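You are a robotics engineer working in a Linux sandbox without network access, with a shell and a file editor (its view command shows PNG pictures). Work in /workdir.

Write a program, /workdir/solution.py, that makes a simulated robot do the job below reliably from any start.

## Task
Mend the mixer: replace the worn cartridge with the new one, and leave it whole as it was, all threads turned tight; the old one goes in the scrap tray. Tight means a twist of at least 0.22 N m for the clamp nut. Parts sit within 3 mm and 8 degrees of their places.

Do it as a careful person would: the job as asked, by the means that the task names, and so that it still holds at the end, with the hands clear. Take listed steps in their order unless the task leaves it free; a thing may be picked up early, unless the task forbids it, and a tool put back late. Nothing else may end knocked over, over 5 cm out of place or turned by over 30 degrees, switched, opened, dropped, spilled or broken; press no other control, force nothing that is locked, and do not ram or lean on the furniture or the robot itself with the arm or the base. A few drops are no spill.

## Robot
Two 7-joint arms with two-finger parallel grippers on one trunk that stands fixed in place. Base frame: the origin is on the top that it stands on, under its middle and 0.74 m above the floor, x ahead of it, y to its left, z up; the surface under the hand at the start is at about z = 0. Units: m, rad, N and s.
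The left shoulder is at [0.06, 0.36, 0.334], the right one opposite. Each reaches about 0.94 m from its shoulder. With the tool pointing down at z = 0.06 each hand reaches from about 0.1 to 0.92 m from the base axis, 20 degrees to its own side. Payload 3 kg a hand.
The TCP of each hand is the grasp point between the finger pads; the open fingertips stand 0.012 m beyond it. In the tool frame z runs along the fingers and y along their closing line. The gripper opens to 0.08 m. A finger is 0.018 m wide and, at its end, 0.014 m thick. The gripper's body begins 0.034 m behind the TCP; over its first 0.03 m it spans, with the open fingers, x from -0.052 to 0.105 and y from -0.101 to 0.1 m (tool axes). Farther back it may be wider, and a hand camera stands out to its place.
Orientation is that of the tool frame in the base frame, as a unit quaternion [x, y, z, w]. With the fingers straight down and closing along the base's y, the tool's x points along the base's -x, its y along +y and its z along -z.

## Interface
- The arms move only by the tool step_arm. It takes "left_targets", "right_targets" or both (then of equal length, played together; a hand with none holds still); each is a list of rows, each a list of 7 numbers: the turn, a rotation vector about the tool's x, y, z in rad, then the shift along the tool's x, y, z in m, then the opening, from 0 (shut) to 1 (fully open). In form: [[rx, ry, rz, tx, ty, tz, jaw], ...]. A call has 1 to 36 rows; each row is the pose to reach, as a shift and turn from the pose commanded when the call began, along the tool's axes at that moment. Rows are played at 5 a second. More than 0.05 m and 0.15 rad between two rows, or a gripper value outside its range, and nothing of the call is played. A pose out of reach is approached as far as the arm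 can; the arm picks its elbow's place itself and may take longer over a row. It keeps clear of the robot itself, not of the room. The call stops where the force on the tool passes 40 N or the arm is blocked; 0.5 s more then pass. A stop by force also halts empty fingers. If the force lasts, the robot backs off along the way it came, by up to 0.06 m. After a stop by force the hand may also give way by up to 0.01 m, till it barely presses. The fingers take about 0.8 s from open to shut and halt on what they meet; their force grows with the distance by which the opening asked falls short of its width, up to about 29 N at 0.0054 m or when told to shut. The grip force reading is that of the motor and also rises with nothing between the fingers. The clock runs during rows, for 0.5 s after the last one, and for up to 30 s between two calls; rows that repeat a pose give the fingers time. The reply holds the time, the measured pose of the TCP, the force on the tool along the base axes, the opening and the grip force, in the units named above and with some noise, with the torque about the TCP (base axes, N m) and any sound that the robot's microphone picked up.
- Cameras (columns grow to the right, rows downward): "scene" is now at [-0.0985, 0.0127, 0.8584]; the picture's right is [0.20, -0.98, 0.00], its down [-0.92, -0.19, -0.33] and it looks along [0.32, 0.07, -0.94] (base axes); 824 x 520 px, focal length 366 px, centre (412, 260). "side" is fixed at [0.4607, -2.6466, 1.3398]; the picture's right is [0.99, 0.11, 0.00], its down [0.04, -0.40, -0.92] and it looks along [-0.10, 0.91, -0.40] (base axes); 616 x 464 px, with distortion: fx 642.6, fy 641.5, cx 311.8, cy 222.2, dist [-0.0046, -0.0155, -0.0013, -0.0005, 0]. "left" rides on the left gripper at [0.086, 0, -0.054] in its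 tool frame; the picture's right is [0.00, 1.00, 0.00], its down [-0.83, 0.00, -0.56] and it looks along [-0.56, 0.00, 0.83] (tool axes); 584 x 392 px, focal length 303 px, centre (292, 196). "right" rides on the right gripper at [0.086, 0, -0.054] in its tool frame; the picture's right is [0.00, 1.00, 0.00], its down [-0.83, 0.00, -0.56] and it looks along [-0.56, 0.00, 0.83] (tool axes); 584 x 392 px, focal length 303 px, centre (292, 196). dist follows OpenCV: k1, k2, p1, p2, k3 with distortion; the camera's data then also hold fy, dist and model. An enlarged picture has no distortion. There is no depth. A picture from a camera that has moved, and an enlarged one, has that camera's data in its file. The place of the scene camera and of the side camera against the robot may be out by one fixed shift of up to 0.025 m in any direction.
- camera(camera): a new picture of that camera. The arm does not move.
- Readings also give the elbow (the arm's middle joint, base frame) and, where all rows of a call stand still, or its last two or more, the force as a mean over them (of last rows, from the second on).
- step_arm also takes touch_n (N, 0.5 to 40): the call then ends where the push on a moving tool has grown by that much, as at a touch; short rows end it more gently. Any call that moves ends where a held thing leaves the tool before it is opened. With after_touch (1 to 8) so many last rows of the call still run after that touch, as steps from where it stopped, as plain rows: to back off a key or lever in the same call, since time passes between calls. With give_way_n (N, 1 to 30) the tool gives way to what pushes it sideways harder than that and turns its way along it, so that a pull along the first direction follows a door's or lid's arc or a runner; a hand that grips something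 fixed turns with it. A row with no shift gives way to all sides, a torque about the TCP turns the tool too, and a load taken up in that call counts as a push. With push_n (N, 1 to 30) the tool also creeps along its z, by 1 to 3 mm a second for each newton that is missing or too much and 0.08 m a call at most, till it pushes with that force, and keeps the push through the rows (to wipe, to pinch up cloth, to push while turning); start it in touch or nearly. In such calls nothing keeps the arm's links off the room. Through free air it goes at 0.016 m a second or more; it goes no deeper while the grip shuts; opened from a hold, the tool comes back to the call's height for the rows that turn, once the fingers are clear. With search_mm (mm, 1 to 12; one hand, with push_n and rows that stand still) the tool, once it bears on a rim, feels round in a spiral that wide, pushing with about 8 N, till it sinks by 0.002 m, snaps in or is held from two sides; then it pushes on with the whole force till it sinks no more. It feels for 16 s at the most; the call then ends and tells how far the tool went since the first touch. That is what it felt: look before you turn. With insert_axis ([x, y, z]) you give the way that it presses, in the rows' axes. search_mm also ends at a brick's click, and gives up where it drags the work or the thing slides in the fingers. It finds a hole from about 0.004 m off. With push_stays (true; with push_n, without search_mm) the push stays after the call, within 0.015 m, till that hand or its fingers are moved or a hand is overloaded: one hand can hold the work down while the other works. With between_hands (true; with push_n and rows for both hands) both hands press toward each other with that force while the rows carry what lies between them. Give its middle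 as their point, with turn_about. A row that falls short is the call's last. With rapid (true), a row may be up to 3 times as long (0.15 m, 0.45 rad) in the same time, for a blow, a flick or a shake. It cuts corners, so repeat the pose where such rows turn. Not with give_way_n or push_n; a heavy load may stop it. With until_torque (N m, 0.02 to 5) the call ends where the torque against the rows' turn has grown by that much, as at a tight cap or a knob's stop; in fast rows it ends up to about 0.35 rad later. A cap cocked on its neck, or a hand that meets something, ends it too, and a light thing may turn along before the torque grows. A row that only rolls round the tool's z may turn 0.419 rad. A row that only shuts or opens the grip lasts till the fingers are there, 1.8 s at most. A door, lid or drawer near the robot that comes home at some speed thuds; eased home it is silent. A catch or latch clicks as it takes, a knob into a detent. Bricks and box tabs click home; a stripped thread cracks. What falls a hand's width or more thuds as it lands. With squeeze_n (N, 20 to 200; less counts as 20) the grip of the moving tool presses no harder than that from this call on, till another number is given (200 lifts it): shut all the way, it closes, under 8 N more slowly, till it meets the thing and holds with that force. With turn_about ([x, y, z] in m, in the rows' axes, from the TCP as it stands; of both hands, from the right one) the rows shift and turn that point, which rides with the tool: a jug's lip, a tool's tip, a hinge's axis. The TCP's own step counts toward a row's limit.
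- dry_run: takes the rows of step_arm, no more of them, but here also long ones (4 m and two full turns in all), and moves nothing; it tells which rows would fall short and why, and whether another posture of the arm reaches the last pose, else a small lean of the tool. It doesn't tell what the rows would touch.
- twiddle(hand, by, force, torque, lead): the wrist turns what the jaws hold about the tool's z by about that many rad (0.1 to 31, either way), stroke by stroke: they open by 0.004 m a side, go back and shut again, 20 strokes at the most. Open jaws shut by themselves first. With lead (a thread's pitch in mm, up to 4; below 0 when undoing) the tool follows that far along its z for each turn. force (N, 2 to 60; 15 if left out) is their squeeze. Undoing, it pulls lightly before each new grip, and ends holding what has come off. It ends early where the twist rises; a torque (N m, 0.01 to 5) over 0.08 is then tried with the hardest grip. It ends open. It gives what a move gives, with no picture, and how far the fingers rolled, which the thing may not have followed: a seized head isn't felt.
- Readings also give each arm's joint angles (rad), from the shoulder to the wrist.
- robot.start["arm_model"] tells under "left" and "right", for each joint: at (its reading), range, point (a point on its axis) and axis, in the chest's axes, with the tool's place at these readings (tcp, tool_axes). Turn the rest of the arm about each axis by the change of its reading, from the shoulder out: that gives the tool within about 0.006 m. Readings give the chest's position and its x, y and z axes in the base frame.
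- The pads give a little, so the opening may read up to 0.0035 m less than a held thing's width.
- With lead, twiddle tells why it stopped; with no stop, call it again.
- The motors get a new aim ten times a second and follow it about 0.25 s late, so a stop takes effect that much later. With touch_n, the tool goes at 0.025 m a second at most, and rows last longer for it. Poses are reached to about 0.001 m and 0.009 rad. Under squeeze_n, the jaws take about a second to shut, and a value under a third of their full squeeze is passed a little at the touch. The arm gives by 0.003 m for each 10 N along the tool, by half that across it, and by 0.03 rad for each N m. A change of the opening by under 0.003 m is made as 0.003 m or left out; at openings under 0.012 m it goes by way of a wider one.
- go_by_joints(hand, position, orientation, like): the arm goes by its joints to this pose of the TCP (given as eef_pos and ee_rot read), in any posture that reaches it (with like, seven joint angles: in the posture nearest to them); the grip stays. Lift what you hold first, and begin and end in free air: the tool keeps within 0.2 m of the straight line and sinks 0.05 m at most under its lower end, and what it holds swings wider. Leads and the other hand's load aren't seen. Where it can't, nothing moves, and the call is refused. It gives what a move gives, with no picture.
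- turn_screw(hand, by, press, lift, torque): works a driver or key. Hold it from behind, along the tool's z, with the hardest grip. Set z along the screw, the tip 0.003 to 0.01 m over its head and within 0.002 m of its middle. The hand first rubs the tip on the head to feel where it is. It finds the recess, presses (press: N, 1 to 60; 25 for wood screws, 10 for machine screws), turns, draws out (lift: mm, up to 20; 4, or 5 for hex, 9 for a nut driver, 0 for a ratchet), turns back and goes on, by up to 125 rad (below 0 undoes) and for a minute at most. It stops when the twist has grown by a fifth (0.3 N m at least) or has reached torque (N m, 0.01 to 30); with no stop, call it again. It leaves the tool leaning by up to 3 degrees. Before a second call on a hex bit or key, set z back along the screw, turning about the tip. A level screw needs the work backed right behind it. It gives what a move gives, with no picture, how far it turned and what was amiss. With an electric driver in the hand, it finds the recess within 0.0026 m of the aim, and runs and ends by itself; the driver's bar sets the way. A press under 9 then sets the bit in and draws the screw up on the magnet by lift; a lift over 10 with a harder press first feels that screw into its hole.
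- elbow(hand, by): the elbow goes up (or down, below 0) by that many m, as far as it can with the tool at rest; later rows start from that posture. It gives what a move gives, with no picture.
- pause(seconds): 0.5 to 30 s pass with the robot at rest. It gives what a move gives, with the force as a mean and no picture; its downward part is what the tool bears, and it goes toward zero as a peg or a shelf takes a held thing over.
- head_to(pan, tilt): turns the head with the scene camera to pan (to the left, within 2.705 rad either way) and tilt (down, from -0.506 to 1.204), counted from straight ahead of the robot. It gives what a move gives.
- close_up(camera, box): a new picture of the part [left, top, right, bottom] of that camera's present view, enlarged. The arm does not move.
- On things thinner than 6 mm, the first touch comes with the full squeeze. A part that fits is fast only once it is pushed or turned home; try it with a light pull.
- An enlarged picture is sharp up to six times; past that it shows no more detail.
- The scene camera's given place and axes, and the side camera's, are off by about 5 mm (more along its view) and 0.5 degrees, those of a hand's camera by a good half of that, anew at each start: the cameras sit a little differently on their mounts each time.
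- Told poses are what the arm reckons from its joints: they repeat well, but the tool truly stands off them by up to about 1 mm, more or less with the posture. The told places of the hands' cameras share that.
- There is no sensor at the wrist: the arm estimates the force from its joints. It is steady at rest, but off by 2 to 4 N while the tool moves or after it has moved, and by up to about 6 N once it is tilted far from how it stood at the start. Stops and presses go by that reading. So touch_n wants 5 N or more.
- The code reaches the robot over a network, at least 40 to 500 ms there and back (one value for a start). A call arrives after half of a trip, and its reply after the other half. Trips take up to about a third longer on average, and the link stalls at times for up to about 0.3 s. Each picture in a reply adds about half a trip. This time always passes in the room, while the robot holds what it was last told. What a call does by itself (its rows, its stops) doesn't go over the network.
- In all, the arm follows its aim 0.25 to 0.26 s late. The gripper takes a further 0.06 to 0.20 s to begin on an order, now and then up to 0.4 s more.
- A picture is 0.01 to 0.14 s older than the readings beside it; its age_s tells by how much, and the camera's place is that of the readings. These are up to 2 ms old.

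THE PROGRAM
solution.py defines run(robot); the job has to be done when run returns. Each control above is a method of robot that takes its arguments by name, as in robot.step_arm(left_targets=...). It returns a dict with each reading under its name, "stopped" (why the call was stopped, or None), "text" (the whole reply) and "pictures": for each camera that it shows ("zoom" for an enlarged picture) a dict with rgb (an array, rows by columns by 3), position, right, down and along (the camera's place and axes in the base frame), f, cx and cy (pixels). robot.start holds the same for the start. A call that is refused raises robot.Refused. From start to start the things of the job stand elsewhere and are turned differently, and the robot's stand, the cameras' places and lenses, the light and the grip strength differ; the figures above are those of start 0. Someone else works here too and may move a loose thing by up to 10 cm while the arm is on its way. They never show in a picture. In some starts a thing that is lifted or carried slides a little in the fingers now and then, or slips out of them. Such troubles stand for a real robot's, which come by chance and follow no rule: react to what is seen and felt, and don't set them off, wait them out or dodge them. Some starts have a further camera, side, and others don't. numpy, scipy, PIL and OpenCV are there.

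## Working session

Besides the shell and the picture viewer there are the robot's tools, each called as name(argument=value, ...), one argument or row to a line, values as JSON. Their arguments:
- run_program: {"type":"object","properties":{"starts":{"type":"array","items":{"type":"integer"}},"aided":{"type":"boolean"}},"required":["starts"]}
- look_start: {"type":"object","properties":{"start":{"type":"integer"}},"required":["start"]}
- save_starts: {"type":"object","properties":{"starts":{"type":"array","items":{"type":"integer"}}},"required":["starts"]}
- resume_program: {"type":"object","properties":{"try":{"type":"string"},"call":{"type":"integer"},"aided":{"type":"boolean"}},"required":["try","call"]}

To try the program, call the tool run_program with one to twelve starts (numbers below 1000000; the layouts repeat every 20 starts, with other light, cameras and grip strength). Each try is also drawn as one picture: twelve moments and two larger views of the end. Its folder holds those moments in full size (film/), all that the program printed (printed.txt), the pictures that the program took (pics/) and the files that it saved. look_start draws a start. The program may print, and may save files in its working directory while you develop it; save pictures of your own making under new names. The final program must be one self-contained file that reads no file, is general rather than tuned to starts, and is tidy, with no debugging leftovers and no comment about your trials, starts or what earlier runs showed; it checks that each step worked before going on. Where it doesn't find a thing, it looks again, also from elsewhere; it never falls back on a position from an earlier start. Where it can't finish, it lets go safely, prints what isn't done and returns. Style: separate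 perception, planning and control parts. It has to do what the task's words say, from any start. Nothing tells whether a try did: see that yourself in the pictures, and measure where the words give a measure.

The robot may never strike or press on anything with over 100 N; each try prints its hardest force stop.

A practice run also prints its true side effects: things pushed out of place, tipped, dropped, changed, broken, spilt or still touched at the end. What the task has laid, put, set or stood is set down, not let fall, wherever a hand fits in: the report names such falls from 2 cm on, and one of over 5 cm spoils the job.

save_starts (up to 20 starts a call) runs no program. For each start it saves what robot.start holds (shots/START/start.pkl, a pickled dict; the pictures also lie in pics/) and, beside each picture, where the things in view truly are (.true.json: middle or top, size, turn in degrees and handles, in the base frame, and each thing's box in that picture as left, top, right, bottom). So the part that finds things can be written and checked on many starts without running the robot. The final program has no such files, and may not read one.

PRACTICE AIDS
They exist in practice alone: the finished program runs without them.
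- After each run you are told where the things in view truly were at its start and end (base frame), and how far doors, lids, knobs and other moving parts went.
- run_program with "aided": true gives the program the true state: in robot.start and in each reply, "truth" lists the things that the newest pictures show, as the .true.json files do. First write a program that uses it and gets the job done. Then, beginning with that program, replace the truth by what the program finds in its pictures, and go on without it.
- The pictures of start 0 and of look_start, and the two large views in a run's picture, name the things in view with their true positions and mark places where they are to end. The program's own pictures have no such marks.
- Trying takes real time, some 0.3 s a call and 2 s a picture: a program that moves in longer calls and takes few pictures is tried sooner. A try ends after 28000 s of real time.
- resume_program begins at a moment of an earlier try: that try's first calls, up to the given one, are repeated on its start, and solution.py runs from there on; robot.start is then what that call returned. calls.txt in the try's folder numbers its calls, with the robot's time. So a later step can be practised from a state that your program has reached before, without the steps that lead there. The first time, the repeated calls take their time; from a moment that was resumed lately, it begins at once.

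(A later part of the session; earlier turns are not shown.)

```bash
cd /workdir && cat src/10_head.py src/20_geometry.py src/25_things.py src/30_view.py
```

```text
"""Replace the worn cartridge of a basin mixer with the new one.

The mixer is taken apart from the top (lever, cover sleeve, clamp nut, pressure
ring), the worn cartridge goes into the scrap tray, and the mixer is built up
again round the new cartridge in the order of its leaflet.

Lengths are in metres and angles in radians, in the robot's base frame.
"""
import heapq
from contextlib import suppress
from dataclasses import dataclass, field, replace
from functools import cached_property, lru_cache, partial

import cv2
import numpy as np
from scipy import ndimage
from scipy.optimize import least_squares
from scipy.spatial import ConvexHull
from scipy.spatial.transform import Rotation


class Trouble(Exception):
    """A step did not work."""


class Stopped(Trouble):
    """An arm met something, or fell short of where it was to go."""


class Slipped(Trouble):
    """The part has left the fingers."""
# =============================================================================
# Geometry: poses and the shapes of the things
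# =============================================================================

UP = np.array([0.0, 0.0, 1.0])


def wrap(angle):
    return (angle + np.pi) % (2 * np.pi) - np.pi


def unit(angle):
    """Level unit vectors with these bearings."""
    return np.stack([np.cos(angle), np.sin(angle), np.zeros_like(angle)], -1)


def bearing(vector):
    return float(np.arctan2(vector[1], vector[0]))


def turn(vector):
    return Rotation.from_rotvec(vector).as_matrix()


def turn_between(axes, other):
    """The rotation vector that takes the one set of axes to the other."""
    return Rotation.from_matrix(other @ axes.T).as_rotvec()


@dataclass(frozen=True)
class Pose:
    origin: np.ndarray
    axes: np.ndarray

    @staticmethod
    def level(origin, heading=0.0):
        return Pose(np.array(origin, float), turn(heading * UP))

    @property
    def heading(self):
        return bearing(self.axes[:, 0])

    @property
    def tilt(self):
        return float(np.arccos(np.clip(self.axes[2, 2], -1, 1)))

    def __matmul__(self, other):
        return Pose(self.outer(other.origin), self.axes @ other.axes)

    def inverse(self):
        return Pose(-self.origin @ self.axes, self.axes.T)

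    def outer(self, points):
        return self.origin + np.asarray(points) @ self.axes.T

    def inner(self, points):
        return (np.asarray(points) - self.origin) @ self.axes

    def shifted(self, offset):
        return Pose(self.origin + offset, self.axes)

    def turned(self, vector, about=None):
        about = self.origin if about is None else about
        rotation = turn(vector)
        return Pose(about + rotation @ (self.origin - about), rotation @ self.axes)


def crossing(starts, rays, low, high):
    """Where rays enter and leave a box, as shares of their length."""
    rays = np.where(np.abs(rays) < 1e-9, 1e-9, rays)
    first, second = (low - starts) / rays, (high - starts) / rays
    return (np.maximum(np.minimum(first, second).max(-1), 0.0),
            np.minimum(np.maximum(first, second).min(-1), 1.0))


def outside(beyond):
    """The signed distance to a box or a post, from how far points lie beyond each of its faces."""
    return np.linalg.norm(np.maximum(beyond, 0), axis=-1) + np.minimum(beyond.max(-1), 0)


def spread(low, high, spacing):
    """Evenly spaced values in the middles of the pieces between low and high."""
    count = max(1, int(np.linalg.norm(np.subtract(high, low)) / spacing))
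    return low + np.multiply.outer((np.arange(count) + 0.5) / count, np.subtract(high, low))


def lattice(*axes):
    return np.stack(np.meshgrid(*axes, indexing="ij"), -1).reshape(-1, len(axes)).astype(float)


class Block:
    """A box, leaning about y if asked."""

    def __init__(self, low, high, lean=0.0):
        low, high = np.array(low, float), np.array(high, float)
        self.pose, self.half = Pose((low + high) / 2, turn([0, lean, 0])), (high - low) / 2

    def edges(self, spacing):
        """Points on the edges and the edges' directions, one pair of arrays for each axis."""
        for along in np.flatnonzero(self.half > 0):
            points = lattice(*[spread(-half, half, spacing) if axis == along
                               else np.unique([-half, half])
                               for axis, half in enumerate(self.half)])
            yield self.pose.outer(points), np.tile(self.pose.axes[:, along], (len(points), 1))

    def faces(self, spacing):
        """Points on the faces and the faces' normals."""
        for across in range(3):
            for sign in (1, -1):
                points = lattice(*[[sign * half] if axis == across else spread(-half, half, spacing)
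                                   for axis, half in enumerate(self.half)])
                yield (self.pose.outer(points),
                       np.tile(sign * self.pose.axes[:, across], (len(points), 1)))

    def hides(self, points, eye):
        local, core = self.pose.inner(points), np.maximum(self.half - 0.0002, 0)
        enter, leave = crossing(local, self.pose.inner(eye) - local, -core, core)
        return enter < leave

    def distance(self, points):
        return outside(np.abs(self.pose.inner(points)) - self.half)


def stacked(pairs):
    return [np.vstack(column) for column in zip(*pairs)]


class Shape:
    """A body of revolution round z, with blocks on it and round marks on its level faces.

    profile: (radius, height) corners, anticlockwise. marks: (x, y, z, radius).
    tints: (height, colour) pairs, lowest first: the colour up to that height.
    """
    GRAIN = 0.0002

    def __init__(self, profile=(), blocks=(), marks=(), tints=((1.0, "chrome"),), spacing=0.002):
        self.profile = np.array(profile, float).reshape(-1, 2)
        self.sides = list(zip(self.profile, np.roll(self.profile, -1, 0)))
        self.blocks, self.tints, self.spacing = blocks, tints, spacing
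        lines = [line for block in blocks for line in block.edges(spacing)]
        for *middle, radius in [(0, 0, z, r) for r, z in self.profile if r > 0] + list(marks):
            angles = spread(0.0, 2 * np.pi, min(spacing / radius, 0.6))
            lines.append((middle + radius * unit(angles), unit(angles + np.pi / 2)))
        self.points, self.tangents = stacked(lines)
        self.low, self.high = self.points.min(0), self.points.max(0)
        self.middle = (self.low + self.high) / 2

    @cached_property
    def section(self):
        """The profile as a raster, and the (radius, height) of its first cell."""
        corner = np.array([0.0, self.profile[:, 1].min()]) - 2 * self.GRAIN
        cells = np.round((self.profile - corner) / self.GRAIN).astype(np.int32)
        cells[self.profile[:, 0] == 0, 0] = -1
        filled = cv2.fillPoly(np.zeros(cells.max(0)[::-1] + 3, np.uint8), [cells], 1)
        return cv2.erode(filled, np.ones((5, 5), np.uint8)).astype(bool), corner

    @cached_property
    def skin(self):
        """Points on the surface, their normals and their colours."""
        spacing = 2 * self.spacing
        faces = [face for block in self.blocks for face in block.faces(spacing)]
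        for start, end in self.sides:
            length = np.linalg.norm(end - start)
            if length >= 0.003 and max(start[0], end[0]) > 0:
                inward, up = (end - start) / length
                for radius, height in spread(start, end, spacing):
                    out = unit(spread(0.0, 2 * np.pi, spacing / radius))
                    faces.append((radius * out + height * UP, up * out - inward * UP))
        points, normals = stacked(faces)
        tops, colours = zip(*self.tints)
        return points, normals, np.array(colours)[np.searchsorted(tops, points[:, 2])]

    def contours(self, eye):
        """The lines along which the round sides turn away from the eye."""
        for (r0, z0), (r1, z1) in self.sides:
            if z1 - z0 < 0.004 or r0 == 0:
                continue
            cosine = (r0 + (r1 - r0) / (z1 - z0) * (eye[2] - z0)) / (np.hypot(*eye[:2]) + 1e-6)
            for sign in (1, -1) if abs(cosine) < 1 else ():
                out = unit(bearing(eye) + sign * np.arccos(cosine))
                start, end = r0 * out + z0 * UP, r1 * out + z1 * UP
                points = spread(start, end, self.spacing)
                yield points, np.tile((end - start) / np.linalg.norm(end - start), (len(points), 1))

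    def outline(self, eye):
        """Points on the edges that show from the eye, and the edges' directions there."""
        points, tangents = stacked([(self.points, self.tangents), *self.contours(eye)])
        shown = ~self.hides(points, eye)
        return points[shown], tangents[shown]

    def hides(self, points, eye):
        """Which of these points the shape hides from the eye, all in its own frame."""
        hidden = np.zeros(len(points), bool)
        for block in self.blocks:
            hidden |= block.hides(points, eye)
        if self.sides:
            (_, foot), (radius, top) = self.profile.min(0), self.profile.max(0)
            enter, leave = crossing(points, eye - points, np.array([-radius, -radius, foot]),
                                    np.array([radius, radius, top]))
            met = np.flatnonzero(enter < leave)
            shares = enter[met, None] + (leave - enter)[met, None] * np.linspace(0, 1, 28) ** 1.5
            steps = points[met, None] + shares[..., None] * (eye - points[met])[:, None]
            section, corner = self.section
            column = np.rint((np.hypot(steps[..., 0], steps[..., 1]) - corner[0]) / self.GRAIN)
            row = np.rint((steps[..., 2] - corner[1]) / self.GRAIN)
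            hidden[met] |= section[row.astype(int),
                                   np.minimum(column.astype(int), section.shape[1] - 1)].any(1)
        return hidden

    def distance(self, points):
        """How far the points are from the shape, with its hollows taken as filled."""
        gaps = [block.distance(points) for block in self.blocks]
        radii = np.hypot(points[:, 0], points[:, 1])
        gaps += [outside(np.stack([radii - max(r0, r1),
                                   np.abs(points[:, 2] - (z0 + z1) / 2) - (z1 - z0) / 2], -1))
                 for (r0, z0), (r1, z1) in self.sides if z1 > z0]
        return np.min(gaps, 0)
@dataclass(frozen=True)
class Part:
    """A part of the mixer. Heights count from its foot; its x points along its handle or tab."""
    title: str
    shape: Shape
    seat: float          # height of its foot in the whole mixer
    entry: float         # height of its foot where it meets what it is fitted over
    grip: float          # where the TCP holds it along its axis
    waists: tuple        # and where from other directions
    width: float         # how wide it is there
    topple: float = 0.7  # the tilt from which it surely drops back on its foot
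    keyed: bool = False  # its x must point along the spout

    @property
    def radius(self):
        return self.shape.profile[:, 0].max()

    @property
    def height(self):
        return self.shape.high[2]

    def lowest(self, pose):
        return pose.outer(self.shape.points)[:, 2].min()


def cartridge(side, shoulder, stem):
    return Shape([(0, 0), (0.016, 0), (0.0175, 0.0016), (0.0175, 0.0319), (0.012, 0.0319),
                  (0.012, 0.0523), (0.0108, 0.054), (0, 0.054)], [STEM, TAB],
                 tints=((0.031, side), (0.032, shoulder), (0.0545, "grey"), (1.0, stem)), spacing=0.0015)


STEM = Block((-0.0045, -0.0045, 0.054), (0.0045, 0.0045, 0.0705))
TAB = Block((0.0165, -0.0026, 0.0265), (0.0207, 0.0026, 0.0315))
HANDLE = Block((0.018, -0.0093, 0.0205), (0.0825, 0.0093, 0.0262), lean=-0.133)
PARTS = {
    "lever": Part("lever", Shape(
        [(0, 0), (0.0234, 0), (0.0234, 0.0232), (0.0198, 0.027), (0, 0.027)], [HANDLE],
        [(0.008, side * 0.005, 0.0271, 0.0024) for side in (1, -1)]),
        0.123, 0.140, 0.016, (0.012, 0.006), 0.048, keyed=True),
    "sleeve": Part("cover sleeve", Shape(
        [(0.0254, 0), (0.027, 0), (0.027, 0.03), (0.025, 0.032), (0.014, 0.032), (0.014, 0.029),
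         (0.0254, 0.029)]), 0.088, 0.116, 0.018, (0.016, 0.008), 0.054),
    "nut": Part("clamp nut", Shape(
        [(0.0213, 0), (0.0238, 0), (0.0238, 0.0218), (0.013, 0.022), (0.013, 0.019),
         (0.0213, 0.019)], tints=((1.0, "brass"),)), 0.092, 0.111, 0.0145, (0.011, 0.005), 0.048),
    "ring": Part("pressure ring", Shape(
        [(0.0129, 0), (0.0185, 0), (0.0185, 0.01), (0.0129, 0.01)], tints=((1.0, "black"),),
        spacing=0.0015), 0.100, 0.123, 0.0145, (0.005, 0.008), 0.037),
    "old": Part("worn cartridge", cartridge("furred", "brass", "brass"),
                0.068, 0.100, 0.049, (0.046, 0.05), 0.024, topple=0.3),
    "new": Part("new cartridge", cartridge("blue", "blue", "grey"),
                0.068, 0.100, 0.049, (0.046, 0.05), 0.024, topple=0.3, keyed=True),
}

STEM_ALONE, TAB_ALONE = (Shape(blocks=[block], spacing=0.0008) for block in (STEM, TAB))
STACK = ("ring", "nut", "sleeve", "lever")   # what sits over the cartridge, lowest first

PLATE_TOP, TRAY_FLOOR, TRAY_RIM = 0.010, 0.004, 0.028
SCREWS = [(x, y, 0.0112, 0.0045) for x in (-0.038, 0.05) for y in (-0.058, 0.058)]
PLATE_FACE = Block((-0.0502, -0.0702, 0.0085), (0.0625, 0.0702, 0.0085))
SPOUT = Block((0.02, -0.0154, 0.0546), (0.0972, 0.0154, 0.0652), lean=-0.149)
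PLATE = Shape(blocks=[PLATE_FACE], marks=SCREWS, tints=((1.0, "pale"),), spacing=0.003)
BODY = Shape([(0, 0.01), (0.0267, 0.01), (0.0267, 0.088), (0.0208, 0.088), (0.0208, 0.1),
              (0.0178, 0.1), (0.0178, 0.068), (0, 0.068)], [SPOUT],
             tints=((0.0885, "chrome"), (1.0, "brass")))
WHOLE_MIXER = Shape(
    [(0, 0.01), (0.0267, 0.01), (0.027, 0.118), (0.0235, 0.12), (0.0235, 0.1468), (0.0198, 0.15),
     (0, 0.15)],
    [PLATE_FACE, SPOUT, Block((0.018, -0.0098, 0.144), (0.0825, 0.0098, 0.1492), lean=-0.133)],
    SCREWS, tints=((0.009, "pale"), (1.0, "chrome")), spacing=0.004)
TRAY = Shape(blocks=[Block((-0.055, -0.05, 0), (0.055, 0.05, TRAY_FLOOR))]
             + [Block((x, -0.05, 0), (x + 0.003, 0.05, TRAY_RIM)) for x in (-0.055, 0.052)]
             + [Block((-0.055, y, 0), (0.055, y + 0.003, TRAY_RIM)) for y in (-0.05, 0.047)],
             tints=((1.0, "red"),), spacing=0.006)
LEAFLET = Shape(blocks=[Block((-0.08, -0.21, 0.133), (0.22, 0.21, 0.134), lean=-1.083)],
                tints=((1.0, "pale"),), spacing=0.012)

# What stands in the hands' way, where that is more than what the pictures show of it
PLATE_BULK = Shape(blocks=[Block((-0.051, -0.071, 0), (0.063, 0.071, PLATE_TOP))], spacing=0.05)
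LEAFLET_BULK = Shape(blocks=[Block((-0.058, -0.22, 0.089), (0.247, 0.22, 0.15), lean=-1.083),
                             Block((0.14, -0.22, 0), (0.2, 0.22, 0.24)),
                             Block((0, -0.22, 0), (0.2, 0.22, 0.01))], spacing=0.05)
STRANGER = Shape([(0, 0), (0.035, 0), (0.035, 0.072), (0, 0.072)], spacing=0.02)
MAST = Shape([(0, 0), (0.05, 0), (0.05, 0.9), (0, 0.9)], spacing=0.02)
ARM_COLUMN = Shape([(0, 0), (0.095, 0), (0.095, 0.22), (0.13, 0.22), (0.13, 0.45), (0, 0.45)],
                   spacing=0.02)
SHOULDERS = {"left": np.array([0.06, 0.36, 0.0]), "right": np.array([0.06, -0.36, 0.0])}
TRUNK = [(MAST, Pose.level([0, 0, 0]))] + [(ARM_COLUMN, Pose.level(at)) for at in SHOULDERS.values()]


# The hand, in the tool frame
HAND_CAMERA = np.array([0.086, 0.0, -0.054])
HAND = Shape(blocks=[Block((-0.022, -0.104, -0.06), (0.022, 0.104, -0.034)),
                     Block((-0.032, -0.104, -0.12), (0.032, 0.104, -0.06)),
                     Block((0.02, -0.015, -0.075), (0.106, 0.015, -0.034)),
                     Block((-0.055, -0.03, -0.11), (-0.03, 0.03, -0.045))], spacing=0.013)
WRIST = Shape(blocks=[Block((-0.05, -0.06, -0.27), (0.05, 0.06, -0.12))], spacing=0.03)

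# The forearm, from the wrist's hinge: x toward the elbow, y along the hinge
HINGE_BACK, HINGE_OFFSET = 0.207, 0.088
FOREARM = Shape(blocks=[Block((-0.065, -0.14, -0.065), (0.12, 0.14, 0.065)),
                        Block((0.12, -0.11, -0.075), (0.3, 0.11, 0.075))], spacing=0.018)


@lru_cache(maxsize=64)
def fingers(opening):
    """The two fingers in the tool frame."""
    gap, blocks = opening / 2, []
    for inner, outer, half, top, tip in ((0.0, 0.015, 0.0095, -0.012, 0.012),
                                         (0.005, 0.028, 0.011, -0.034, -0.012)):
        blocks += [Block((-half, gap + inner, top), (half, gap + outer, tip)),
                   Block((-half, -gap - outer, top), (half, -gap - inner, tip))]
    return Shape(blocks=blocks, spacing=0.006)


@dataclass
class World:
    """What is known about the bench."""
    mixer: Pose = None                             # on its axis at bench level, x along the spout
    tray: Pose = None
    leaflet: Pose = None                           # middle of its foot edge, x pointing into it
    fitted: list = field(default_factory=list)     # parts on their seats, lowest first
    loose: dict = field(default_factory=dict)      # the poses of the other parts, where known
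    strangers: list = field(default_factory=list)  # places found taken by something not yet named
    bench: np.ndarray = None                       # map of the bench top
    bare: np.ndarray = None                        # map of the distance from what is not bare bench

    @property
    def summit(self):
        """The height of the mixer as it stands."""
        return max([BODY.high[2]] + [PARTS[name].seat + PARTS[name].height for name in self.fitted])

    def seat(self, name):
        return self.mixer.shifted(PARTS[name].seat * UP)

    def things(self, fixtures, but):
        poses = {**{name: self.seat(name) for name in self.fitted}, **self.loose}
        things = {**{name: (PARTS[name].shape, pose) for name, pose in poses.items()}, **fixtures}
        return [thing for name, thing in things.items() if name not in but and thing[1] is not None]

    def sights(self, *but):
        """The (shape, pose) pairs that show in pictures."""
        fixtures = {"plate": (PLATE, self.mixer), "body": (BODY, self.mixer),
                    "tray": (TRAY, self.tray), "leaflet": (LEAFLET, self.leaflet)}
        return self.things(fixtures, but)

    def obstacles(self, *but):
        """The (shape, pose) pairs that a hand has to keep clear of."""
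        fixtures = {"plate": (PLATE_BULK, self.mixer), "body": (BODY, self.mixer),
                    "tray": (TRAY, self.tray), "leaflet": (LEAFLET_BULK, self.leaflet)}
        return (self.things(fixtures, but) + TRUNK
                + [(STRANGER, Pose.level(place)) for place in self.strangers])

    def floor(self, point):
        """The height of what lies under this point."""
        for shape, pose, height in ((PLATE_BULK, self.mixer, PLATE_TOP), (TRAY, self.tray, TRAY_FLOOR)):
            if pose is not None:
                local = pose.inner(point)[:2]
                if (local > shape.low[:2]).all() and (local < shape.high[:2]).all():
                    return height
        return 0.0
# =============================================================================
# Perception: pictures, and fitting a shape's edges to them
# =============================================================================

def sample(image, pixels):
    """The image's values at these pixels; zero outside it."""
    flat = np.asarray(pixels, np.float32).reshape(-1, 2)
    padded = np.pad(flat, ((0, -len(flat) % 512 or 512), (0, 0))).reshape(-1, 512, 2)
    values = cv2.remap(image, padded, None, cv2.INTER_LINEAR, borderMode=cv2.BORDER_CONSTANT)
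    return values.reshape(-1, *image.shape[2:])[:len(flat)].reshape(*pixels.shape[:-1],
                                                                    *image.shape[2:])


def ramp(values, none, full):
    return np.clip((values - none) / (full - none), 0, 1)


class View:
    """A picture and its pinhole camera. mount: how the camera truly sits against its told pose."""

    def __init__(self, picture, mount=None):
        self.rgb = np.ascontiguousarray(picture["rgb"], np.uint8)
        axes = Rotation.from_matrix(np.transpose([picture[k] for k in ("right", "down", "along")]))
        self.told = Pose(np.array(picture["position"], float), axes.as_matrix())
        self.camera = self.told if mount is None else self.told @ mount
        self.focal = picture["f"]
        self.centre = np.array([picture["cx"], picture["cy"]]) - 0.5
        self.size = np.array(self.rgb.shape[1::-1])
        self.smeared = {}

    def project(self, points):
        local = self.camera.inner(points)
        return self.centre + self.focal * local[..., :2] / np.maximum(local[..., 2:], 1e-3)

    def on_level(self, pixels, height):
        """The points at this height that the pixels show."""
        slopes = (np.asarray(pixels, float) - self.centre) / self.focal
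        rays = np.concatenate([slopes, np.ones_like(slopes[..., :1])], -1) @ self.camera.axes.T
        drop = np.minimum(rays[..., 2:], -1e-3)
        return self.camera.origin + rays * (height - self.camera.origin[2]) / drop

    def frames(self, pixels, margin=2):
        return ((pixels >= margin) & (pixels < self.size - 1 - margin)).all(-1)

    def scale(self, point):
        """Pixels to the metre at this point."""
        return self.focal / max(self.camera.inner(point)[2], 0.01)

    @cached_property
    def edges(self):
        """For each pixel the strength of its edge, as a vector at twice the normal's angle."""
        lab = cv2.cvtColor(self.rgb.astype(np.float32) / 255, cv2.COLOR_RGB2Lab)
        lab = cv2.GaussianBlur(lab, (0, 0), 0.9)
        across, down = (cv2.Scharr(lab, cv2.CV_32F, *d) / 32 for d in ((1, 0), (0, 1)))
        tensor = np.dstack([(across ** 2 - down ** 2).sum(2), 2 * (across * down).sum(2)])
        return tensor / (np.linalg.norm(tensor, axis=2, keepdims=True) ** 0.5 + 1e-6)

    @cached_property
    def faint(self):
        """The edge strength that counts half, going by the picture's grain."""
        return 0.5 + 2.5 * float(np.percentile(np.linalg.norm(self.edges, axis=2), 30))

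    def soft_edges(self, blur):
        """The edges' directions, smeared over so many pixels, with lengths up to one."""
        blur = round(max(blur, 0.5), 1)
        if blur not in self.smeared:
            strength = np.linalg.norm(self.edges, axis=2, keepdims=True)
            soft = cv2.GaussianBlur(self.edges * strength / (strength ** 2 + 4 * self.faint ** 2),
                                    (0, 0), blur) * max(1.0, 0.7 * blur)
            self.smeared[blur] = soft / np.maximum(np.linalg.norm(soft, axis=2, keepdims=True), 1)
        return self.smeared[blur]

    @cached_property
    def colours(self):
        """For each colour, how much each pixel has it. The blue bench top is the standard."""
        logs = np.log(cv2.GaussianBlur(self.rgb.astype(np.float32), (0, 0), 0.8) + 12)
        tones = logs @ np.float32([[1, -0.5, 1 / 3], [0, 1, 1 / 3], [-1, -0.5, 1 / 3]])
        bluish = (tones[..., 0] < -0.06) & (tones[..., 0] > -0.55) & (tones[..., 2] > 3.7)
        bench = np.median(tones[bluish], 0) if bluish.mean() > 0.02 else np.float32([-0.3, 0, 4.6])
        warmth, green, light = np.moveaxis(tones - bench, 2, 0)
        grey = ramp(warmth, 0.1, 0.22) * ramp(warmth, 1.15, 0.85)
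        return {"bench": ramp(warmth, -0.45, -0.3) * ramp(warmth, 0.22, 0.1) * ramp(light, -1.4, -1),
                "blue": ramp(warmth, -0.25, -0.45),
                "brass": ramp(warmth, 0.6, 0.95) * ramp(green, -0.2, -0.05),
                "furred": ramp(warmth, 0.15, 0.4) * ramp(green, -0.2, -0.05) * ramp(light, 0.6, 0.2),
                "red": ramp(warmth, 0.6, 0.95) * ramp(green, -0.1, -0.25),
                "black": ramp(light, -0.5, -0.9) * ramp(warmth, -0.15, 0.05) * ramp(warmth, 1, 0.75),
                "pale": grey * ramp(light, -0.3, 0.1), "grey": grey, "chrome": grey}

    def skin(self, shape, pose, others=()):
        """The shape's surface points that show in the picture, by colour. Chrome counts only
        where it mirrors what is overhead."""
        points, normals, colours = shape.skin
        placed, normals = pose.outer(points), normals @ pose.axes.T
        rays = placed - self.camera.origin
        rays /= np.linalg.norm(rays, axis=1, keepdims=True)
        facing = -(rays * normals).sum(1)
        mirrored = rays[:, 2] + 2 * facing * normals[:, 2]
        shown = np.flatnonzero((facing > 0.25) & ((colours != "chrome") | (mirrored > 0.2))
                               & self.frames(self.project(placed)))
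        shown = shown[~self.hidden(placed[shown], [(shape, pose), *others])]
        return {colour: placed[shown[colours[shown] == colour]] for colour in set(colours[shown])}

    def outline(self, shape, pose, others=()):
        """The shape's edge points that show in the picture, in its own frame, with their pixels
        and normals there. others: (shape, pose) pairs that may be in the way. Points that crowd
        together in the picture count as one."""
        points, tangents = shape.outline(pose.inner(self.camera.origin))
        placed, scale = pose.outer(points), self.scale(pose.origin)
        pixels = self.project(placed)
        runs = self.project(pose.outer(points + 1e-4 * tangents)) - pixels
        lengths = np.linalg.norm(runs, axis=1)
        shown = np.flatnonzero(self.frames(pixels) & (lengths > 2e-5 * scale)
                               & ~self.hidden(placed, others))
        cells = np.floor(pixels[shown] / (0.75 * shape.spacing * scale)) @ [1, 1e4]
        shown = shown[np.sort(np.unique(cells, return_index=True)[1])]
        return points[shown], pixels[shown], runs[shown] @ [[0, 1], [-1, 0]] / lengths[shown, None]

    def hidden(self, points, others):
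        hidden = np.zeros(len(points), bool)
        for shape, pose in others:
            hidden |= shape.hides(pose.inner(points), pose.inner(self.camera.origin))
        return hidden

    def match(self, pixels, normals, span):
        """How far along each normal the likeliest edge lies, and how sure that is (0 to 1)."""
        offsets = np.arange(-np.ceil(span) - 1, np.ceil(span) + 1.1, 0.5)
        probes = pixels[:, None] + offsets[:, None] * normals[:, None]
        along = 0.7 * (normals @ [[0, -1], [1, 0]])[:, None]
        edges = sum(sample(self.edges, probes + k * along) for k in (-2, 0, 2)) / 3
        strength = np.einsum("nsk,nk->ns", edges, doubled(normals))
        square = np.maximum(strength, 0) / (np.linalg.norm(edges, axis=2) + 1e-6)
        before, peak, after = strength[:, :-2], strength[:, 1:-1], strength[:, 2:]
        sure = np.maximum(peak, 0) ** 2
        sure = sure / (sure + self.faint ** 2) * square[:, 1:-1] ** 4
        sure *= (peak >= before) & (peak > after)
        best = (sure * np.exp(-(offsets[1:-1] / span) ** 2)).argmax(1)
        rows = np.arange(len(pixels))
        before, peak, after = before[rows, best], peak[rows, best], after[rows, best]
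        between = 0.25 * (after - before) / np.maximum(2 * peak - before - after, 1e-6)
        return offsets[1:-1][best] + np.clip(between, -0.5, 0.5), sure[rows, best]


def doubled(normals):
    return np.stack([normals[:, 0] ** 2 - normals[:, 1] ** 2,
                     2 * normals[:, 0] * normals[:, 1]], 1)


def fit_edges(sightings, doubt, spans=(5, 3, 2, 1.5), others=(), start=None):
    """The numbers that lay shapes on their edges in the pictures.

    sightings: (view, shape, pose_of) triples, pose_of giving the shape's pose for the numbers.
    doubt: how far each number is expected to be from zero. spans: pixels searched in each round.
    """
    doubt = np.asarray(doubt, float)
    numbers = np.zeros(len(doubt)) if start is None else np.array(start, float)
    for span in spans:
        slopes, misses, weights = [], [], []
        for view, shape, pose_of in sightings:
            points, pixels, normals = view.outline(shape, pose_of(numbers), others)
            if len(points):
                miss, sure = view.match(pixels, normals, span)
                moved = [view.project(pose_of(numbers + 1e-3 * step).outer(points)) - pixels
                         for step in np.diag(doubt)]
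                slopes.append(1e3 * np.einsum("knd,nd->nk", moved, normals))
                misses.append(miss)
                weights.append(sure)
        if not slopes:
            break
        slopes, misses, weights = np.vstack(slopes), np.hstack(misses), np.hstack(weights)
        step = np.zeros(len(doubt))
        for _ in range(5):
            trust = 0.2 * weights / (1 + ((misses - slopes @ step) / (0.4 * span)) ** 2) ** 2
            step = np.linalg.solve((slopes.T * trust) @ slopes + np.eye(len(doubt)),
                                   slopes.T @ (trust * misses) - numbers / doubt)
        numbers = numbers + step * doubt
    return numbers


def edge_support(view, shape, pose, others=()):
    """The share of the shape's edges in view that the picture bears out, and their count."""
    _, pixels, normals = view.outline(shape, pose, others)
    if not len(pixels):
        return 0.0, 0
    slack = max(1.0, 0.0003 * view.scale(pose.origin))
    miss, sure = view.match(pixels, normals, 1.5 * slack)
    return float(np.mean(sure * np.exp(-0.5 * (miss / slack) ** 2))), len(pixels)
```

```bash
cd /workdir && cat src/35_search.py src/38_find.py src/39_eyes.py
```

```text
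def colour_support(view, shape, pose, others=(), offsets=np.zeros((1, 3))):
    """For each offset of the shape, how well the picture has its colours (0 to 1)."""
    patches = view.skin(shape, pose, others)
    shares = [sample(view.colours[colour], view.project(thinned(points, 40) + offsets[:, None]))
              .mean(1) for colour, points in patches.items()]
    weights = [np.sqrt(len(points)) for points in patches.values()]
    return np.average(shares, 0, weights) if shares else np.full(len(offsets), 0.5)


def thinned(rows, most):
    return rows[::max(1, len(rows) // most)]


@dataclass
class Sighting:
    pose: Pose
    edges: float    # how well the picture bears out its edges, 0 to 1
    colour: float   # and its colours
    shown: float    # the share of its outline that is in the picture and not hidden

    @property
    def merit(self):
        return self.edges * min(1.0, 0.15 + 1.1 * self.colour) * min(1.0, 0.2 + 1.3 * self.shown)


def rate(view, shape, pose, others=()):
    outline = pose.outer(shape.outline(pose.inner(view.camera.origin))[0])
    shown = view.frames(view.project(outline)) & ~view.hidden(outline, others)
    return Sighting(pose, edge_support(view, shape, pose, others)[0],
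                    float(colour_support(view, shape, pose, others)[0]),
                    shown.sum() / max(len(shown), 1))


def sweep(view, shape, pose, plane, reach, step, others=()):
    """Slide the shape over a plane (two axes, as columns). Gives the best score and pose."""
    points, _, normals = view.outline(shape, pose, others)
    if len(points) < 12:
        return -1.0, pose
    steps = np.arange(-round(reach / step), round(reach / step) + 1) * step
    offsets = lattice(steps, steps) @ plane.T
    pixels = view.project(pose.outer(thinned(points, 130)) + offsets[:, None])
    edges = sample(view.soft_edges(0.6 * step * view.scale(pose.origin)), pixels)
    scores = (edges * doubled(thinned(normals, 130))).sum(2).mean(1)
    scores += 0.5 * colour_support(view, shape, pose, others, offsets)
    return scores.max(), pose.shifted(offsets[scores.argmax()])


def settle(view, shape, pose, doubt, frame=np.eye(3), others=(), slack=0.001):
    """Move the shape onto its edges. doubt: of its shift along the frame's axes and its turn
    about them."""
    middle = pose.outer(shape.middle)

    def moved(numbers):
        return pose.turned(frame @ numbers[3:], middle).shifted(frame @ numbers[:3])

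    spans = np.geomspace(max(2.5, slack * view.scale(middle)), 1.5, 4)
    return moved(fit_edges([(view, shape, moved)], doubt, spans, others))


def slide(view, shape, pose, way, reach, doubt, frame=np.eye(3), others=()):
    """The sighting of a shape that can hardly have moved but along one line."""
    _, pose = sweep(view, shape, pose, np.column_stack([way, 0 * way]), reach, 0.001, others)
    return rate(view, shape, settle(view, shape, pose, doubt, frame, others), others)


def reconcile(views, shape, pose, doubt, others):
    """The shape's pose as each of several views has it. They agree on its turn, but on its place
    only as well as the arm knows where it held the camera."""
    middle = pose.outer(shape.middle)

    def moved(index, numbers):
        shift = numbers[:3] + numbers[6:].reshape(-1, 3)[index]
        return pose.turned(numbers[3:6], middle).shifted(shift)

    spans = np.geomspace(max(2.5, 0.003 * views[-1].scale(middle)), 1.5, 6)
    numbers = fit_edges([(view, shape, partial(moved, index)) for index, view in enumerate(views)],
                        [*doubt, *[0.0007, 0.0007, 0.0003] * len(views)], spans, others)
    return [moved(index, numbers) for index in range(len(views))]


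def search(view, shape, guesses, reach, doubt, frame=np.eye(3), others=(), step=0.003, swing=0.0):
    """The best sightings of a shape near the guessed poses, best first. It is slid along the
    frame's first two axes by up to reach, and swung a little about the third."""
    plane = frame[:, :2]
    rough = sorted((sweep(view, shape, guess, plane, reach, step, others) for guess in guesses),
                   key=lambda found: -found[0])
    sightings = []
    for _, pose in rough[:6]:
        swung = [pose.turned(angle * frame[:, 2], pose.outer(shape.middle))
                 for angle in np.unique(swing * np.linspace(-1, 1, 5))]
        _, pose = max((sweep(view, shape, start, plane, 1.4 * step, step / 3, others)
                       for start in swung), key=lambda found: found[0])
        pose = settle(view, shape, pose, doubt, frame, others, step / 3)
        sightings.append(rate(view, shape, pose, others))
    return sorted(sightings, key=lambda sighting: -sighting.merit)


MAP_CELL = 0.004
MAP_X, MAP_Y = np.arange(-0.2, 0.9, MAP_CELL), np.arange(-0.8, 0.8, MAP_CELL)


def top_map(view, image, height=0.0):
    """An image of the view as it lies on a level plane, by x and y."""
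    pixels = view.project(lattice(MAP_X, MAP_Y, [height]))
    return sample(np.float32(image), pixels).reshape(len(MAP_X), len(MAP_Y))


def cover(view, things, margin=2):
    """The pixels that these (shape, pose) pairs take up."""
    mask = np.zeros(view.rgb.shape[:2], np.uint8)
    for shape, pose in things:
        clouds = [np.vstack([points for points, _ in block.edges(0.02)]) for block in shape.blocks]
        clouds += [np.vstack([radius * unit(spread(0.0, 2 * np.pi, 0.4)) + height * UP
                              for radius, height in side]) for side in shape.sides]
        for cloud in clouds:
            placed = pose.outer(cloud)
            pixels = view.project(placed[view.camera.inner(placed)[:, 2] > 0.02])
            if len(pixels) > 2:
                cv2.fillConvexPoly(mask, cv2.convexHull(np.rint(pixels).astype(np.int32)), 1)
    return cv2.dilate(mask, np.ones((2 * margin + 1,) * 2, np.uint8)).astype(bool)


def blobs(view, image, height, radius, count, region=1.0):
    """Places at this height where the image has a patch of about this radius, best first."""
    patches = top_map(view, image, height) * np.float32(region)
    size = radius / MAP_CELL
    score = (cv2.GaussianBlur(patches, (0, 0), 0.6 * size)
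             - 0.9 * cv2.GaussianBlur(patches, (0, 0), 1.8 * size))
    rows, columns = np.nonzero((score == ndimage.maximum_filter(score, int(2 * size)))
                               & (score > 0.04))
    order = np.argsort(-score[rows, columns])[:count]
    return [np.array([MAP_X[rows[i]], MAP_Y[columns[i]], 0.0]) for i in order]
# How far a thing's shift and turn may be from a guess: standing level, and lying anyhow
LEVEL = np.array([0.004, 0.004, 0.0004, 0.005, 0.005, 0.15])
ANYHOW = np.array([0.004, 0.004, 0.004, 0.2, 0.2, 0.2])
CLUES = {"lever": "grey", "sleeve": "grey", "nut": "brass", "ring": "black", "old": "brass",
         "new": "blue"}


def headings(count, span=2 * np.pi):
    return np.arange(count) * span / count


def best_of(sightings, least):
    """The pose of the first sighting, if it has this merit."""
    return sightings[0].pose if sightings and sightings[0].merit >= least else None


def find_mixer(view):
    """The whole mixer anywhere on the bench. Its height is left free, for a camera that is off."""
    guesses = [Pose.level([x, y, 0], heading) for x in (0.15, 0.3, 0.45)
               for y in (-0.3, -0.15, 0.0, 0.15, 0.3) for heading in headings(24)]
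    return best_of(search(view, WHOLE_MIXER, guesses, 0.08, LEVEL * [2, 2, 25, 1, 1, 1],
                          step=0.008, swing=0.13), 0.38)


def find_tray(view, others):
    guesses = [Pose.level(spot, heading) for heading in headings(12, np.pi)
               for spot in blobs(view, view.colours["red"], 0.015, 0.05, 2)]
    return best_of(search(view, TRAY, guesses, 0.04, LEVEL, others=others, step=0.005,
                          swing=0.13), 0.25)


def find_leaflet(view, others):
    """The leaflet that leans at the back of the bench and faces the robot."""
    guesses = [Pose.level([x, y, 0], heading) for x in (0.35, 0.55) for y in (-0.2, 0.0, 0.2)
               for heading in np.linspace(-0.6, 0.6, 11)]
    return best_of(search(view, LEAFLET, guesses, 0.11, LEVEL * [2, 2, 10, 4, 4, 1], others=others,
                          step=0.014, swing=0.06), 0.4)


def attitudes(name):
    """The ways in which a part can come to rest, as (axes, count of headings that differ)."""
    upright, lying, inverted = (turn([0, angle, 0]) for angle in (0, np.pi / 2, np.pi))
    if name == "lever":
        return [(upright, 24), (turn([np.pi, 0, 0]) @ turn([0, 0.06, 0]), 24),
                (turn([0, 0.17, 0]) @ turn([np.pi / 2, 0, 0]), 24),
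                (turn([0, 0.17, 0]) @ turn([-np.pi / 2, 0, 0]), 24)]
    if name in ("old", "new"):
        return [(upright, 3), (lying, 24)]
    if name == "ring":
        return [(upright, 1), (lying, 11)]
    return [(upright, 1), (inverted, 1), (lying, 24)]


def resting_poses(name, spot, floor):
    """The poses of a part that rests on this floor with its middle over the spot."""
    part = PARTS[name]
    for axes, count in attitudes(name):
        for heading in headings(count):
            pose = Pose(np.zeros(3), turn(heading * UP) @ axes)
            middle = pose.outer(part.shape.middle)
            yield pose.shifted([spot[0] - middle[0], spot[1] - middle[1], floor - part.lowest(pose)])


def find_at(view, world, name, spot, others, reach=0.02):
    """Sightings of a part that rests near a spot in whatever way."""
    floors = {world.floor(spot + 0.02 * unit(angle)) for angle in headings(6)}
    guesses = [pose for floor in floors for pose in resting_poses(name, spot, floor)]
    return search(view, PARTS[name].shape, guesses, reach, LEVEL * [1, 1, 2, 6, 6, 1],
                  others=others, swing=0.13)


def find_on_mixer(view, world, name, others):
    """Sightings of a part that is on its seat, or caught or perched above it."""
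    part, guesses = PARTS[name], []
    angles = headings({"lever": 24, "old": 3, "new": 3}.get(name, 1))
    for height in np.arange(part.seat, max(part.entry, world.summit) + 0.003, 0.004):
        guesses += [world.mixer.shifted(height * UP).turned(angle * UP) for angle in angles]
    if name != "lever":
        guesses += [guess.turned(tilt * unit(angle), guess.outer(part.shape.middle))
                    for guess in guesses[len(angles)::len(angles)] for tilt in (0.25, 0.55)
                    for angle in headings(8)]
    return search(view, part.shape, guesses, 0.004, ANYHOW * 0.5, others=others, step=0.002,
                  swing=0.13)


def find_leaning(view, world, name, spot, others):
    """Sightings of a part near a spot that is propped up on something."""
    part, guesses = PARTS[name], []
    for resting in list(resting_poses(name, spot, 0.0))[::2 if name == "lever" else 1]:
        for tilt in (0.3, 0.6) if name == "ring" else (0.35,):
            for angle in headings(8 if resting.tilt < 0.1 or resting.tilt > 3.1 else 4):
                pose = resting.turned(tilt * unit(resting.heading + angle),
                                      resting.outer(part.shape.middle))
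                guesses.append(pose.shifted((world.floor(spot) / 2 - part.lowest(pose)) * UP))
    return search(view, part.shape, guesses, 0.016, ANYHOW, others=others, step=0.004, swing=0.13)


def find_anywhere(view, world, name, others):
    """The best sighting of a part on the mixer, and at each place on the bench that has its colour
    and is not accounted for."""
    clue = view.colours[CLUES[name]] * ~cover(view, others + TRUNK)
    spots = blobs(view, clue, 0.015, PARTS[name].radius, 6,
                  ndimage.binary_erosion(world.bench, iterations=5))
    found = [find_at(view, world, name, spot, others, 0.04 if name == "lever" else 0.025)
             for spot in spots] + [find_on_mixer(view, world, name, others)]
    return sorted((sightings[0] for sightings in found), key=lambda sighting: -sighting.merit)


def turn_to_tab(views, poses, others):
    """The turn of the new cartridge's poses in these views that brings x to its tab, and by how
    many edge points that quarter leads. The square stem tells the heading but for quarter turns."""
    def evidence(detail, angle):
        turned = [pose.turned(angle * pose.axes[:, 2]) for pose in poses]
        found = [edge_support(view, detail, pose, [*others, (PARTS["new"].shape, pose)])
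                 for view, pose in zip(views, turned)]
        return sum((support - 0.25) * count for support, count in found)

    angles = max(headings(30, np.pi / 2), key=partial(evidence, STEM_ALONE)) + headings(4)
    scores = np.array([max(evidence(TAB_ALONE, angle + slack) for slack in (-0.05, 0.0, 0.05))
                       for angle in angles])
    return angles[scores.argmax()], np.diff(np.sort(scores))[-1]
# =============================================================================
# Perception: the cameras, and what they tell about the bench
# =============================================================================

SURE, MAYBE = 0.37, 0.23   # merits of a sighting
NOWHERE = Pose.level([0, 0, 0])


class Camera:
    """One camera. carrier: gives the present pose of what it is mounted on."""

    def __init__(self, robot, name, carrier=lambda: NOWHERE):
        self.robot, self.name, self.carrier = robot, name, carrier
        self.lens = View(robot.start["pictures"][name])
        self.place = carrier().inverse() @ self.lens.told
        self.mount = None

    def view(self, point=None, size=0.0):
        """A new picture, enlarged to show about this much round a point."""
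        whole = self.lens.size
        half, middle = whole / 2, whole / 2
        if point is not None:
            across, down, depth = (self.carrier() @ self.place).inner(point)
            scale = self.lens.focal / max(depth, 0.02)
            half = half * np.clip(scale * size / whole[1], 1 / 6, 1)
            middle = np.clip(self.lens.centre + scale * np.array([across, down]), half, whole - half)
        box = [int(round(edge)) for edge in (*(middle - half), *(middle + half))]
        return View(self.robot.close_up(camera=self.name, box=box)["pictures"]["zoom"], self.mount)


def fit_mount(views, world, mixer_doubt):
    """How a hand camera sits on its mount and where the mixer stands, from views of the mixer
    that go by the camera's told pose; and how well the worst of the views bears that out."""
    def mount_of(numbers):
        return Pose(numbers[:3], turn(numbers[3:6]))

    def mixer_of(numbers):
        return world.mixer.turned(numbers[8] * UP).shifted([*numbers[6:8], 0.0])

    def seeming(index, height, numbers):
        told, wobble = views[index].told, numbers[9:].reshape(-1, 3)[index]
        return (told @ mount_of(numbers).inverse() @ told.inverse()
                @ mixer_of(numbers).shifted(height * UP + wobble))

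    def misses(numbers):
        pixels = [view.project(seeming(index, 0.0, numbers).outer(corners))
                  - view.project(plates[index].outer(corners)) for index, view in enumerate(views)]
        return np.r_[numbers / doubt, np.ravel(pixels) / 4]

    doubt = np.r_[[0.003, 0.003, 0.005], [0.006] * 3, mixer_doubt, [0.0004] * 3 * len(views)]
    screens, corners = world.sights("plate", "leaflet"), np.array(SCREWS)[:, :3]
    plates = [search(view, PLATE, [world.mixer], 0.02, LEVEL * [1, 1, 10, 1, 1, 0.2],
                     others=screens)[0].pose for view in views]
    numbers = least_squares(misses, 0 * doubt, x_scale=doubt).x
    sightings = [(view, PLATE, partial(seeming, index, 0.0)) for index, view in enumerate(views)]
    numbers = fit_edges(sightings, doubt, (6, 4, 3), screens, numbers)
    top = PARTS[world.fitted[-1]] if world.fitted else None
    shape, height = (top.shape, top.seat) if top else (BODY, 0.0)
    sightings += [(view, shape, partial(seeming, index, height)) for index, view in enumerate(views)]
    numbers = fit_edges(sightings, doubt, (5, 3, 2, 1.5),
                        [thing for thing in screens if thing[0] is not shape], numbers)
    support = min(edge_support(view, PLATE, seeming(index, 0.0, numbers), screens)[0]
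                  for index, view in enumerate(views))
    return mount_of(numbers), mixer_of(numbers), support


def bench_maps(view, world):
    """Where the bench top is, and how far each place on it is from anything but bare bench."""
    blue = ndimage.binary_opening(top_map(view, view.colours["bench"]) > 0.5, iterations=2)
    patches, _ = ndimage.label(blue)
    sizes = np.bincount(patches.ravel())
    large = np.isin(patches, 1 + np.flatnonzero(sizes[1:] > 0.1 * sizes[1:].max()))
    hull = cv2.convexHull(cv2.findNonZero(large.astype(np.uint8)))
    bench = cv2.fillConvexPoly(np.zeros(blue.shape, np.uint8), hull, 1).astype(bool)
    behind_known = top_map(view, cover(view, world.sights("leaflet"), 4)) > 0.1
    return bench, MAP_CELL * ndimage.distance_transform_edt(bench & (blue | behind_known))


def is_bare(view, place, radius, screens):
    """Whether the bench is bare round a place, as far as it shows past these things."""
    points = place + lattice(*[np.arange(-radius, radius, 0.003)] * 2, [0.0])
    pixels = view.project(points[np.linalg.norm(points - place, axis=1) < radius])
    pixels = pixels[view.frames(pixels) & (sample(np.float32(cover(view, screens, 8)), pixels) < 0.1)]
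    return len(pixels) < 20 or np.mean(sample(view.colours["bench"], pixels) < 0.3) < 0.1


def examine(views, world, name, spot, screens):
    """The merit of the best sighting of a part near a spot, however it lies, and its pose in each
    view. The last view is searched, and all are used to measure it."""
    shape, view = PARTS[name].shape, views[-1]
    if np.linalg.norm((spot - world.mixer.origin)[:2]) < 0.03:
        searches = [partial(find_on_mixer, view, world, name, screens)]
    else:
        searches = [partial(find_at, view, world, name, spot, screens),
                    partial(find_leaning, view, world, name, spot, screens)]
    best = None
    for find in searches:
        for rough in find()[:3]:
            for doubt, bonus in ((LEVEL, 1.1), (ANYHOW, 1.0)) if len(views) > 1 else ((LEVEL, 1.1),):
                poses = reconcile(views, shape, rough.pose, doubt, screens)
                merit = bonus * np.mean([rate(each, shape, pose, screens).merit
                                         for each, pose in zip(views, poses)])
                if best is None or merit > best[0]:
                    best = merit, poses
        if best[0] > 1.25 * SURE:
            break
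    return best


def find_again(view, name, pose, screens):
    """A part's pose if it still lies about as it did, else None. Where it shows right at the
    expected place, a weaker sighting will do."""
    found = search(view, PARTS[name].shape, [pose], 0.012, LEVEL * [1, 1, 2, 2, 2, 1],
                   others=screens, swing=0.13)
    unmoved = np.linalg.norm(found[0].pose.origin - pose.origin) < 0.003
    return best_of(found, (SURE + MAYBE) / 2 if unmoved else SURE)


def find_in_hand(view, name, tool, held, screens):
    """A held part's pose in the tool frame, or None. Most likely it has at most slid down between
    the pads; any other shift or swing has to show clearly."""
    shape, frame, expected = PARTS[name].shape, tool.axes[:, [2, 0, 1]], tool @ held
    fall = tool.axes[:, 1] * tool.axes[2, 1] - UP
    best = slide(view, shape, expected, fall, 0.014, [0.002, 0.0002, 0.0003, 0.006, 0.002, 0.002],
                 frame, screens)
    for swings in ((0.0,), np.linspace(-0.6, 0.6, 13)):
        guesses = [expected.turned(swing * tool.axes[:, 1], tool.origin) for swing in swings]
        free = search(view, shape, guesses, 0.014, [0.004, 0.002, 0.0004, 0.08, 0.006, 0.04], frame,
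                      screens, 0.002)[0]
        best = free if free.merit > best.merit + 0.1 else best
        if best.merit >= SURE:
            break
    pose = best_of([best], (SURE + MAYBE) / 2)
    return None if pose is None else tool.inverse() @ pose


def measure_on_mixer(view, name, seat, screens):
    """A sighting of a part on the mixer's axis, at whatever height it has got to."""
    return slide(view, PARTS[name].shape, seat.shifted(0.012 * UP), UP, 0.016,
                 [0.0003, 0.0003, 0.002, 0.015, 0.015, 0.07], others=screens)
```

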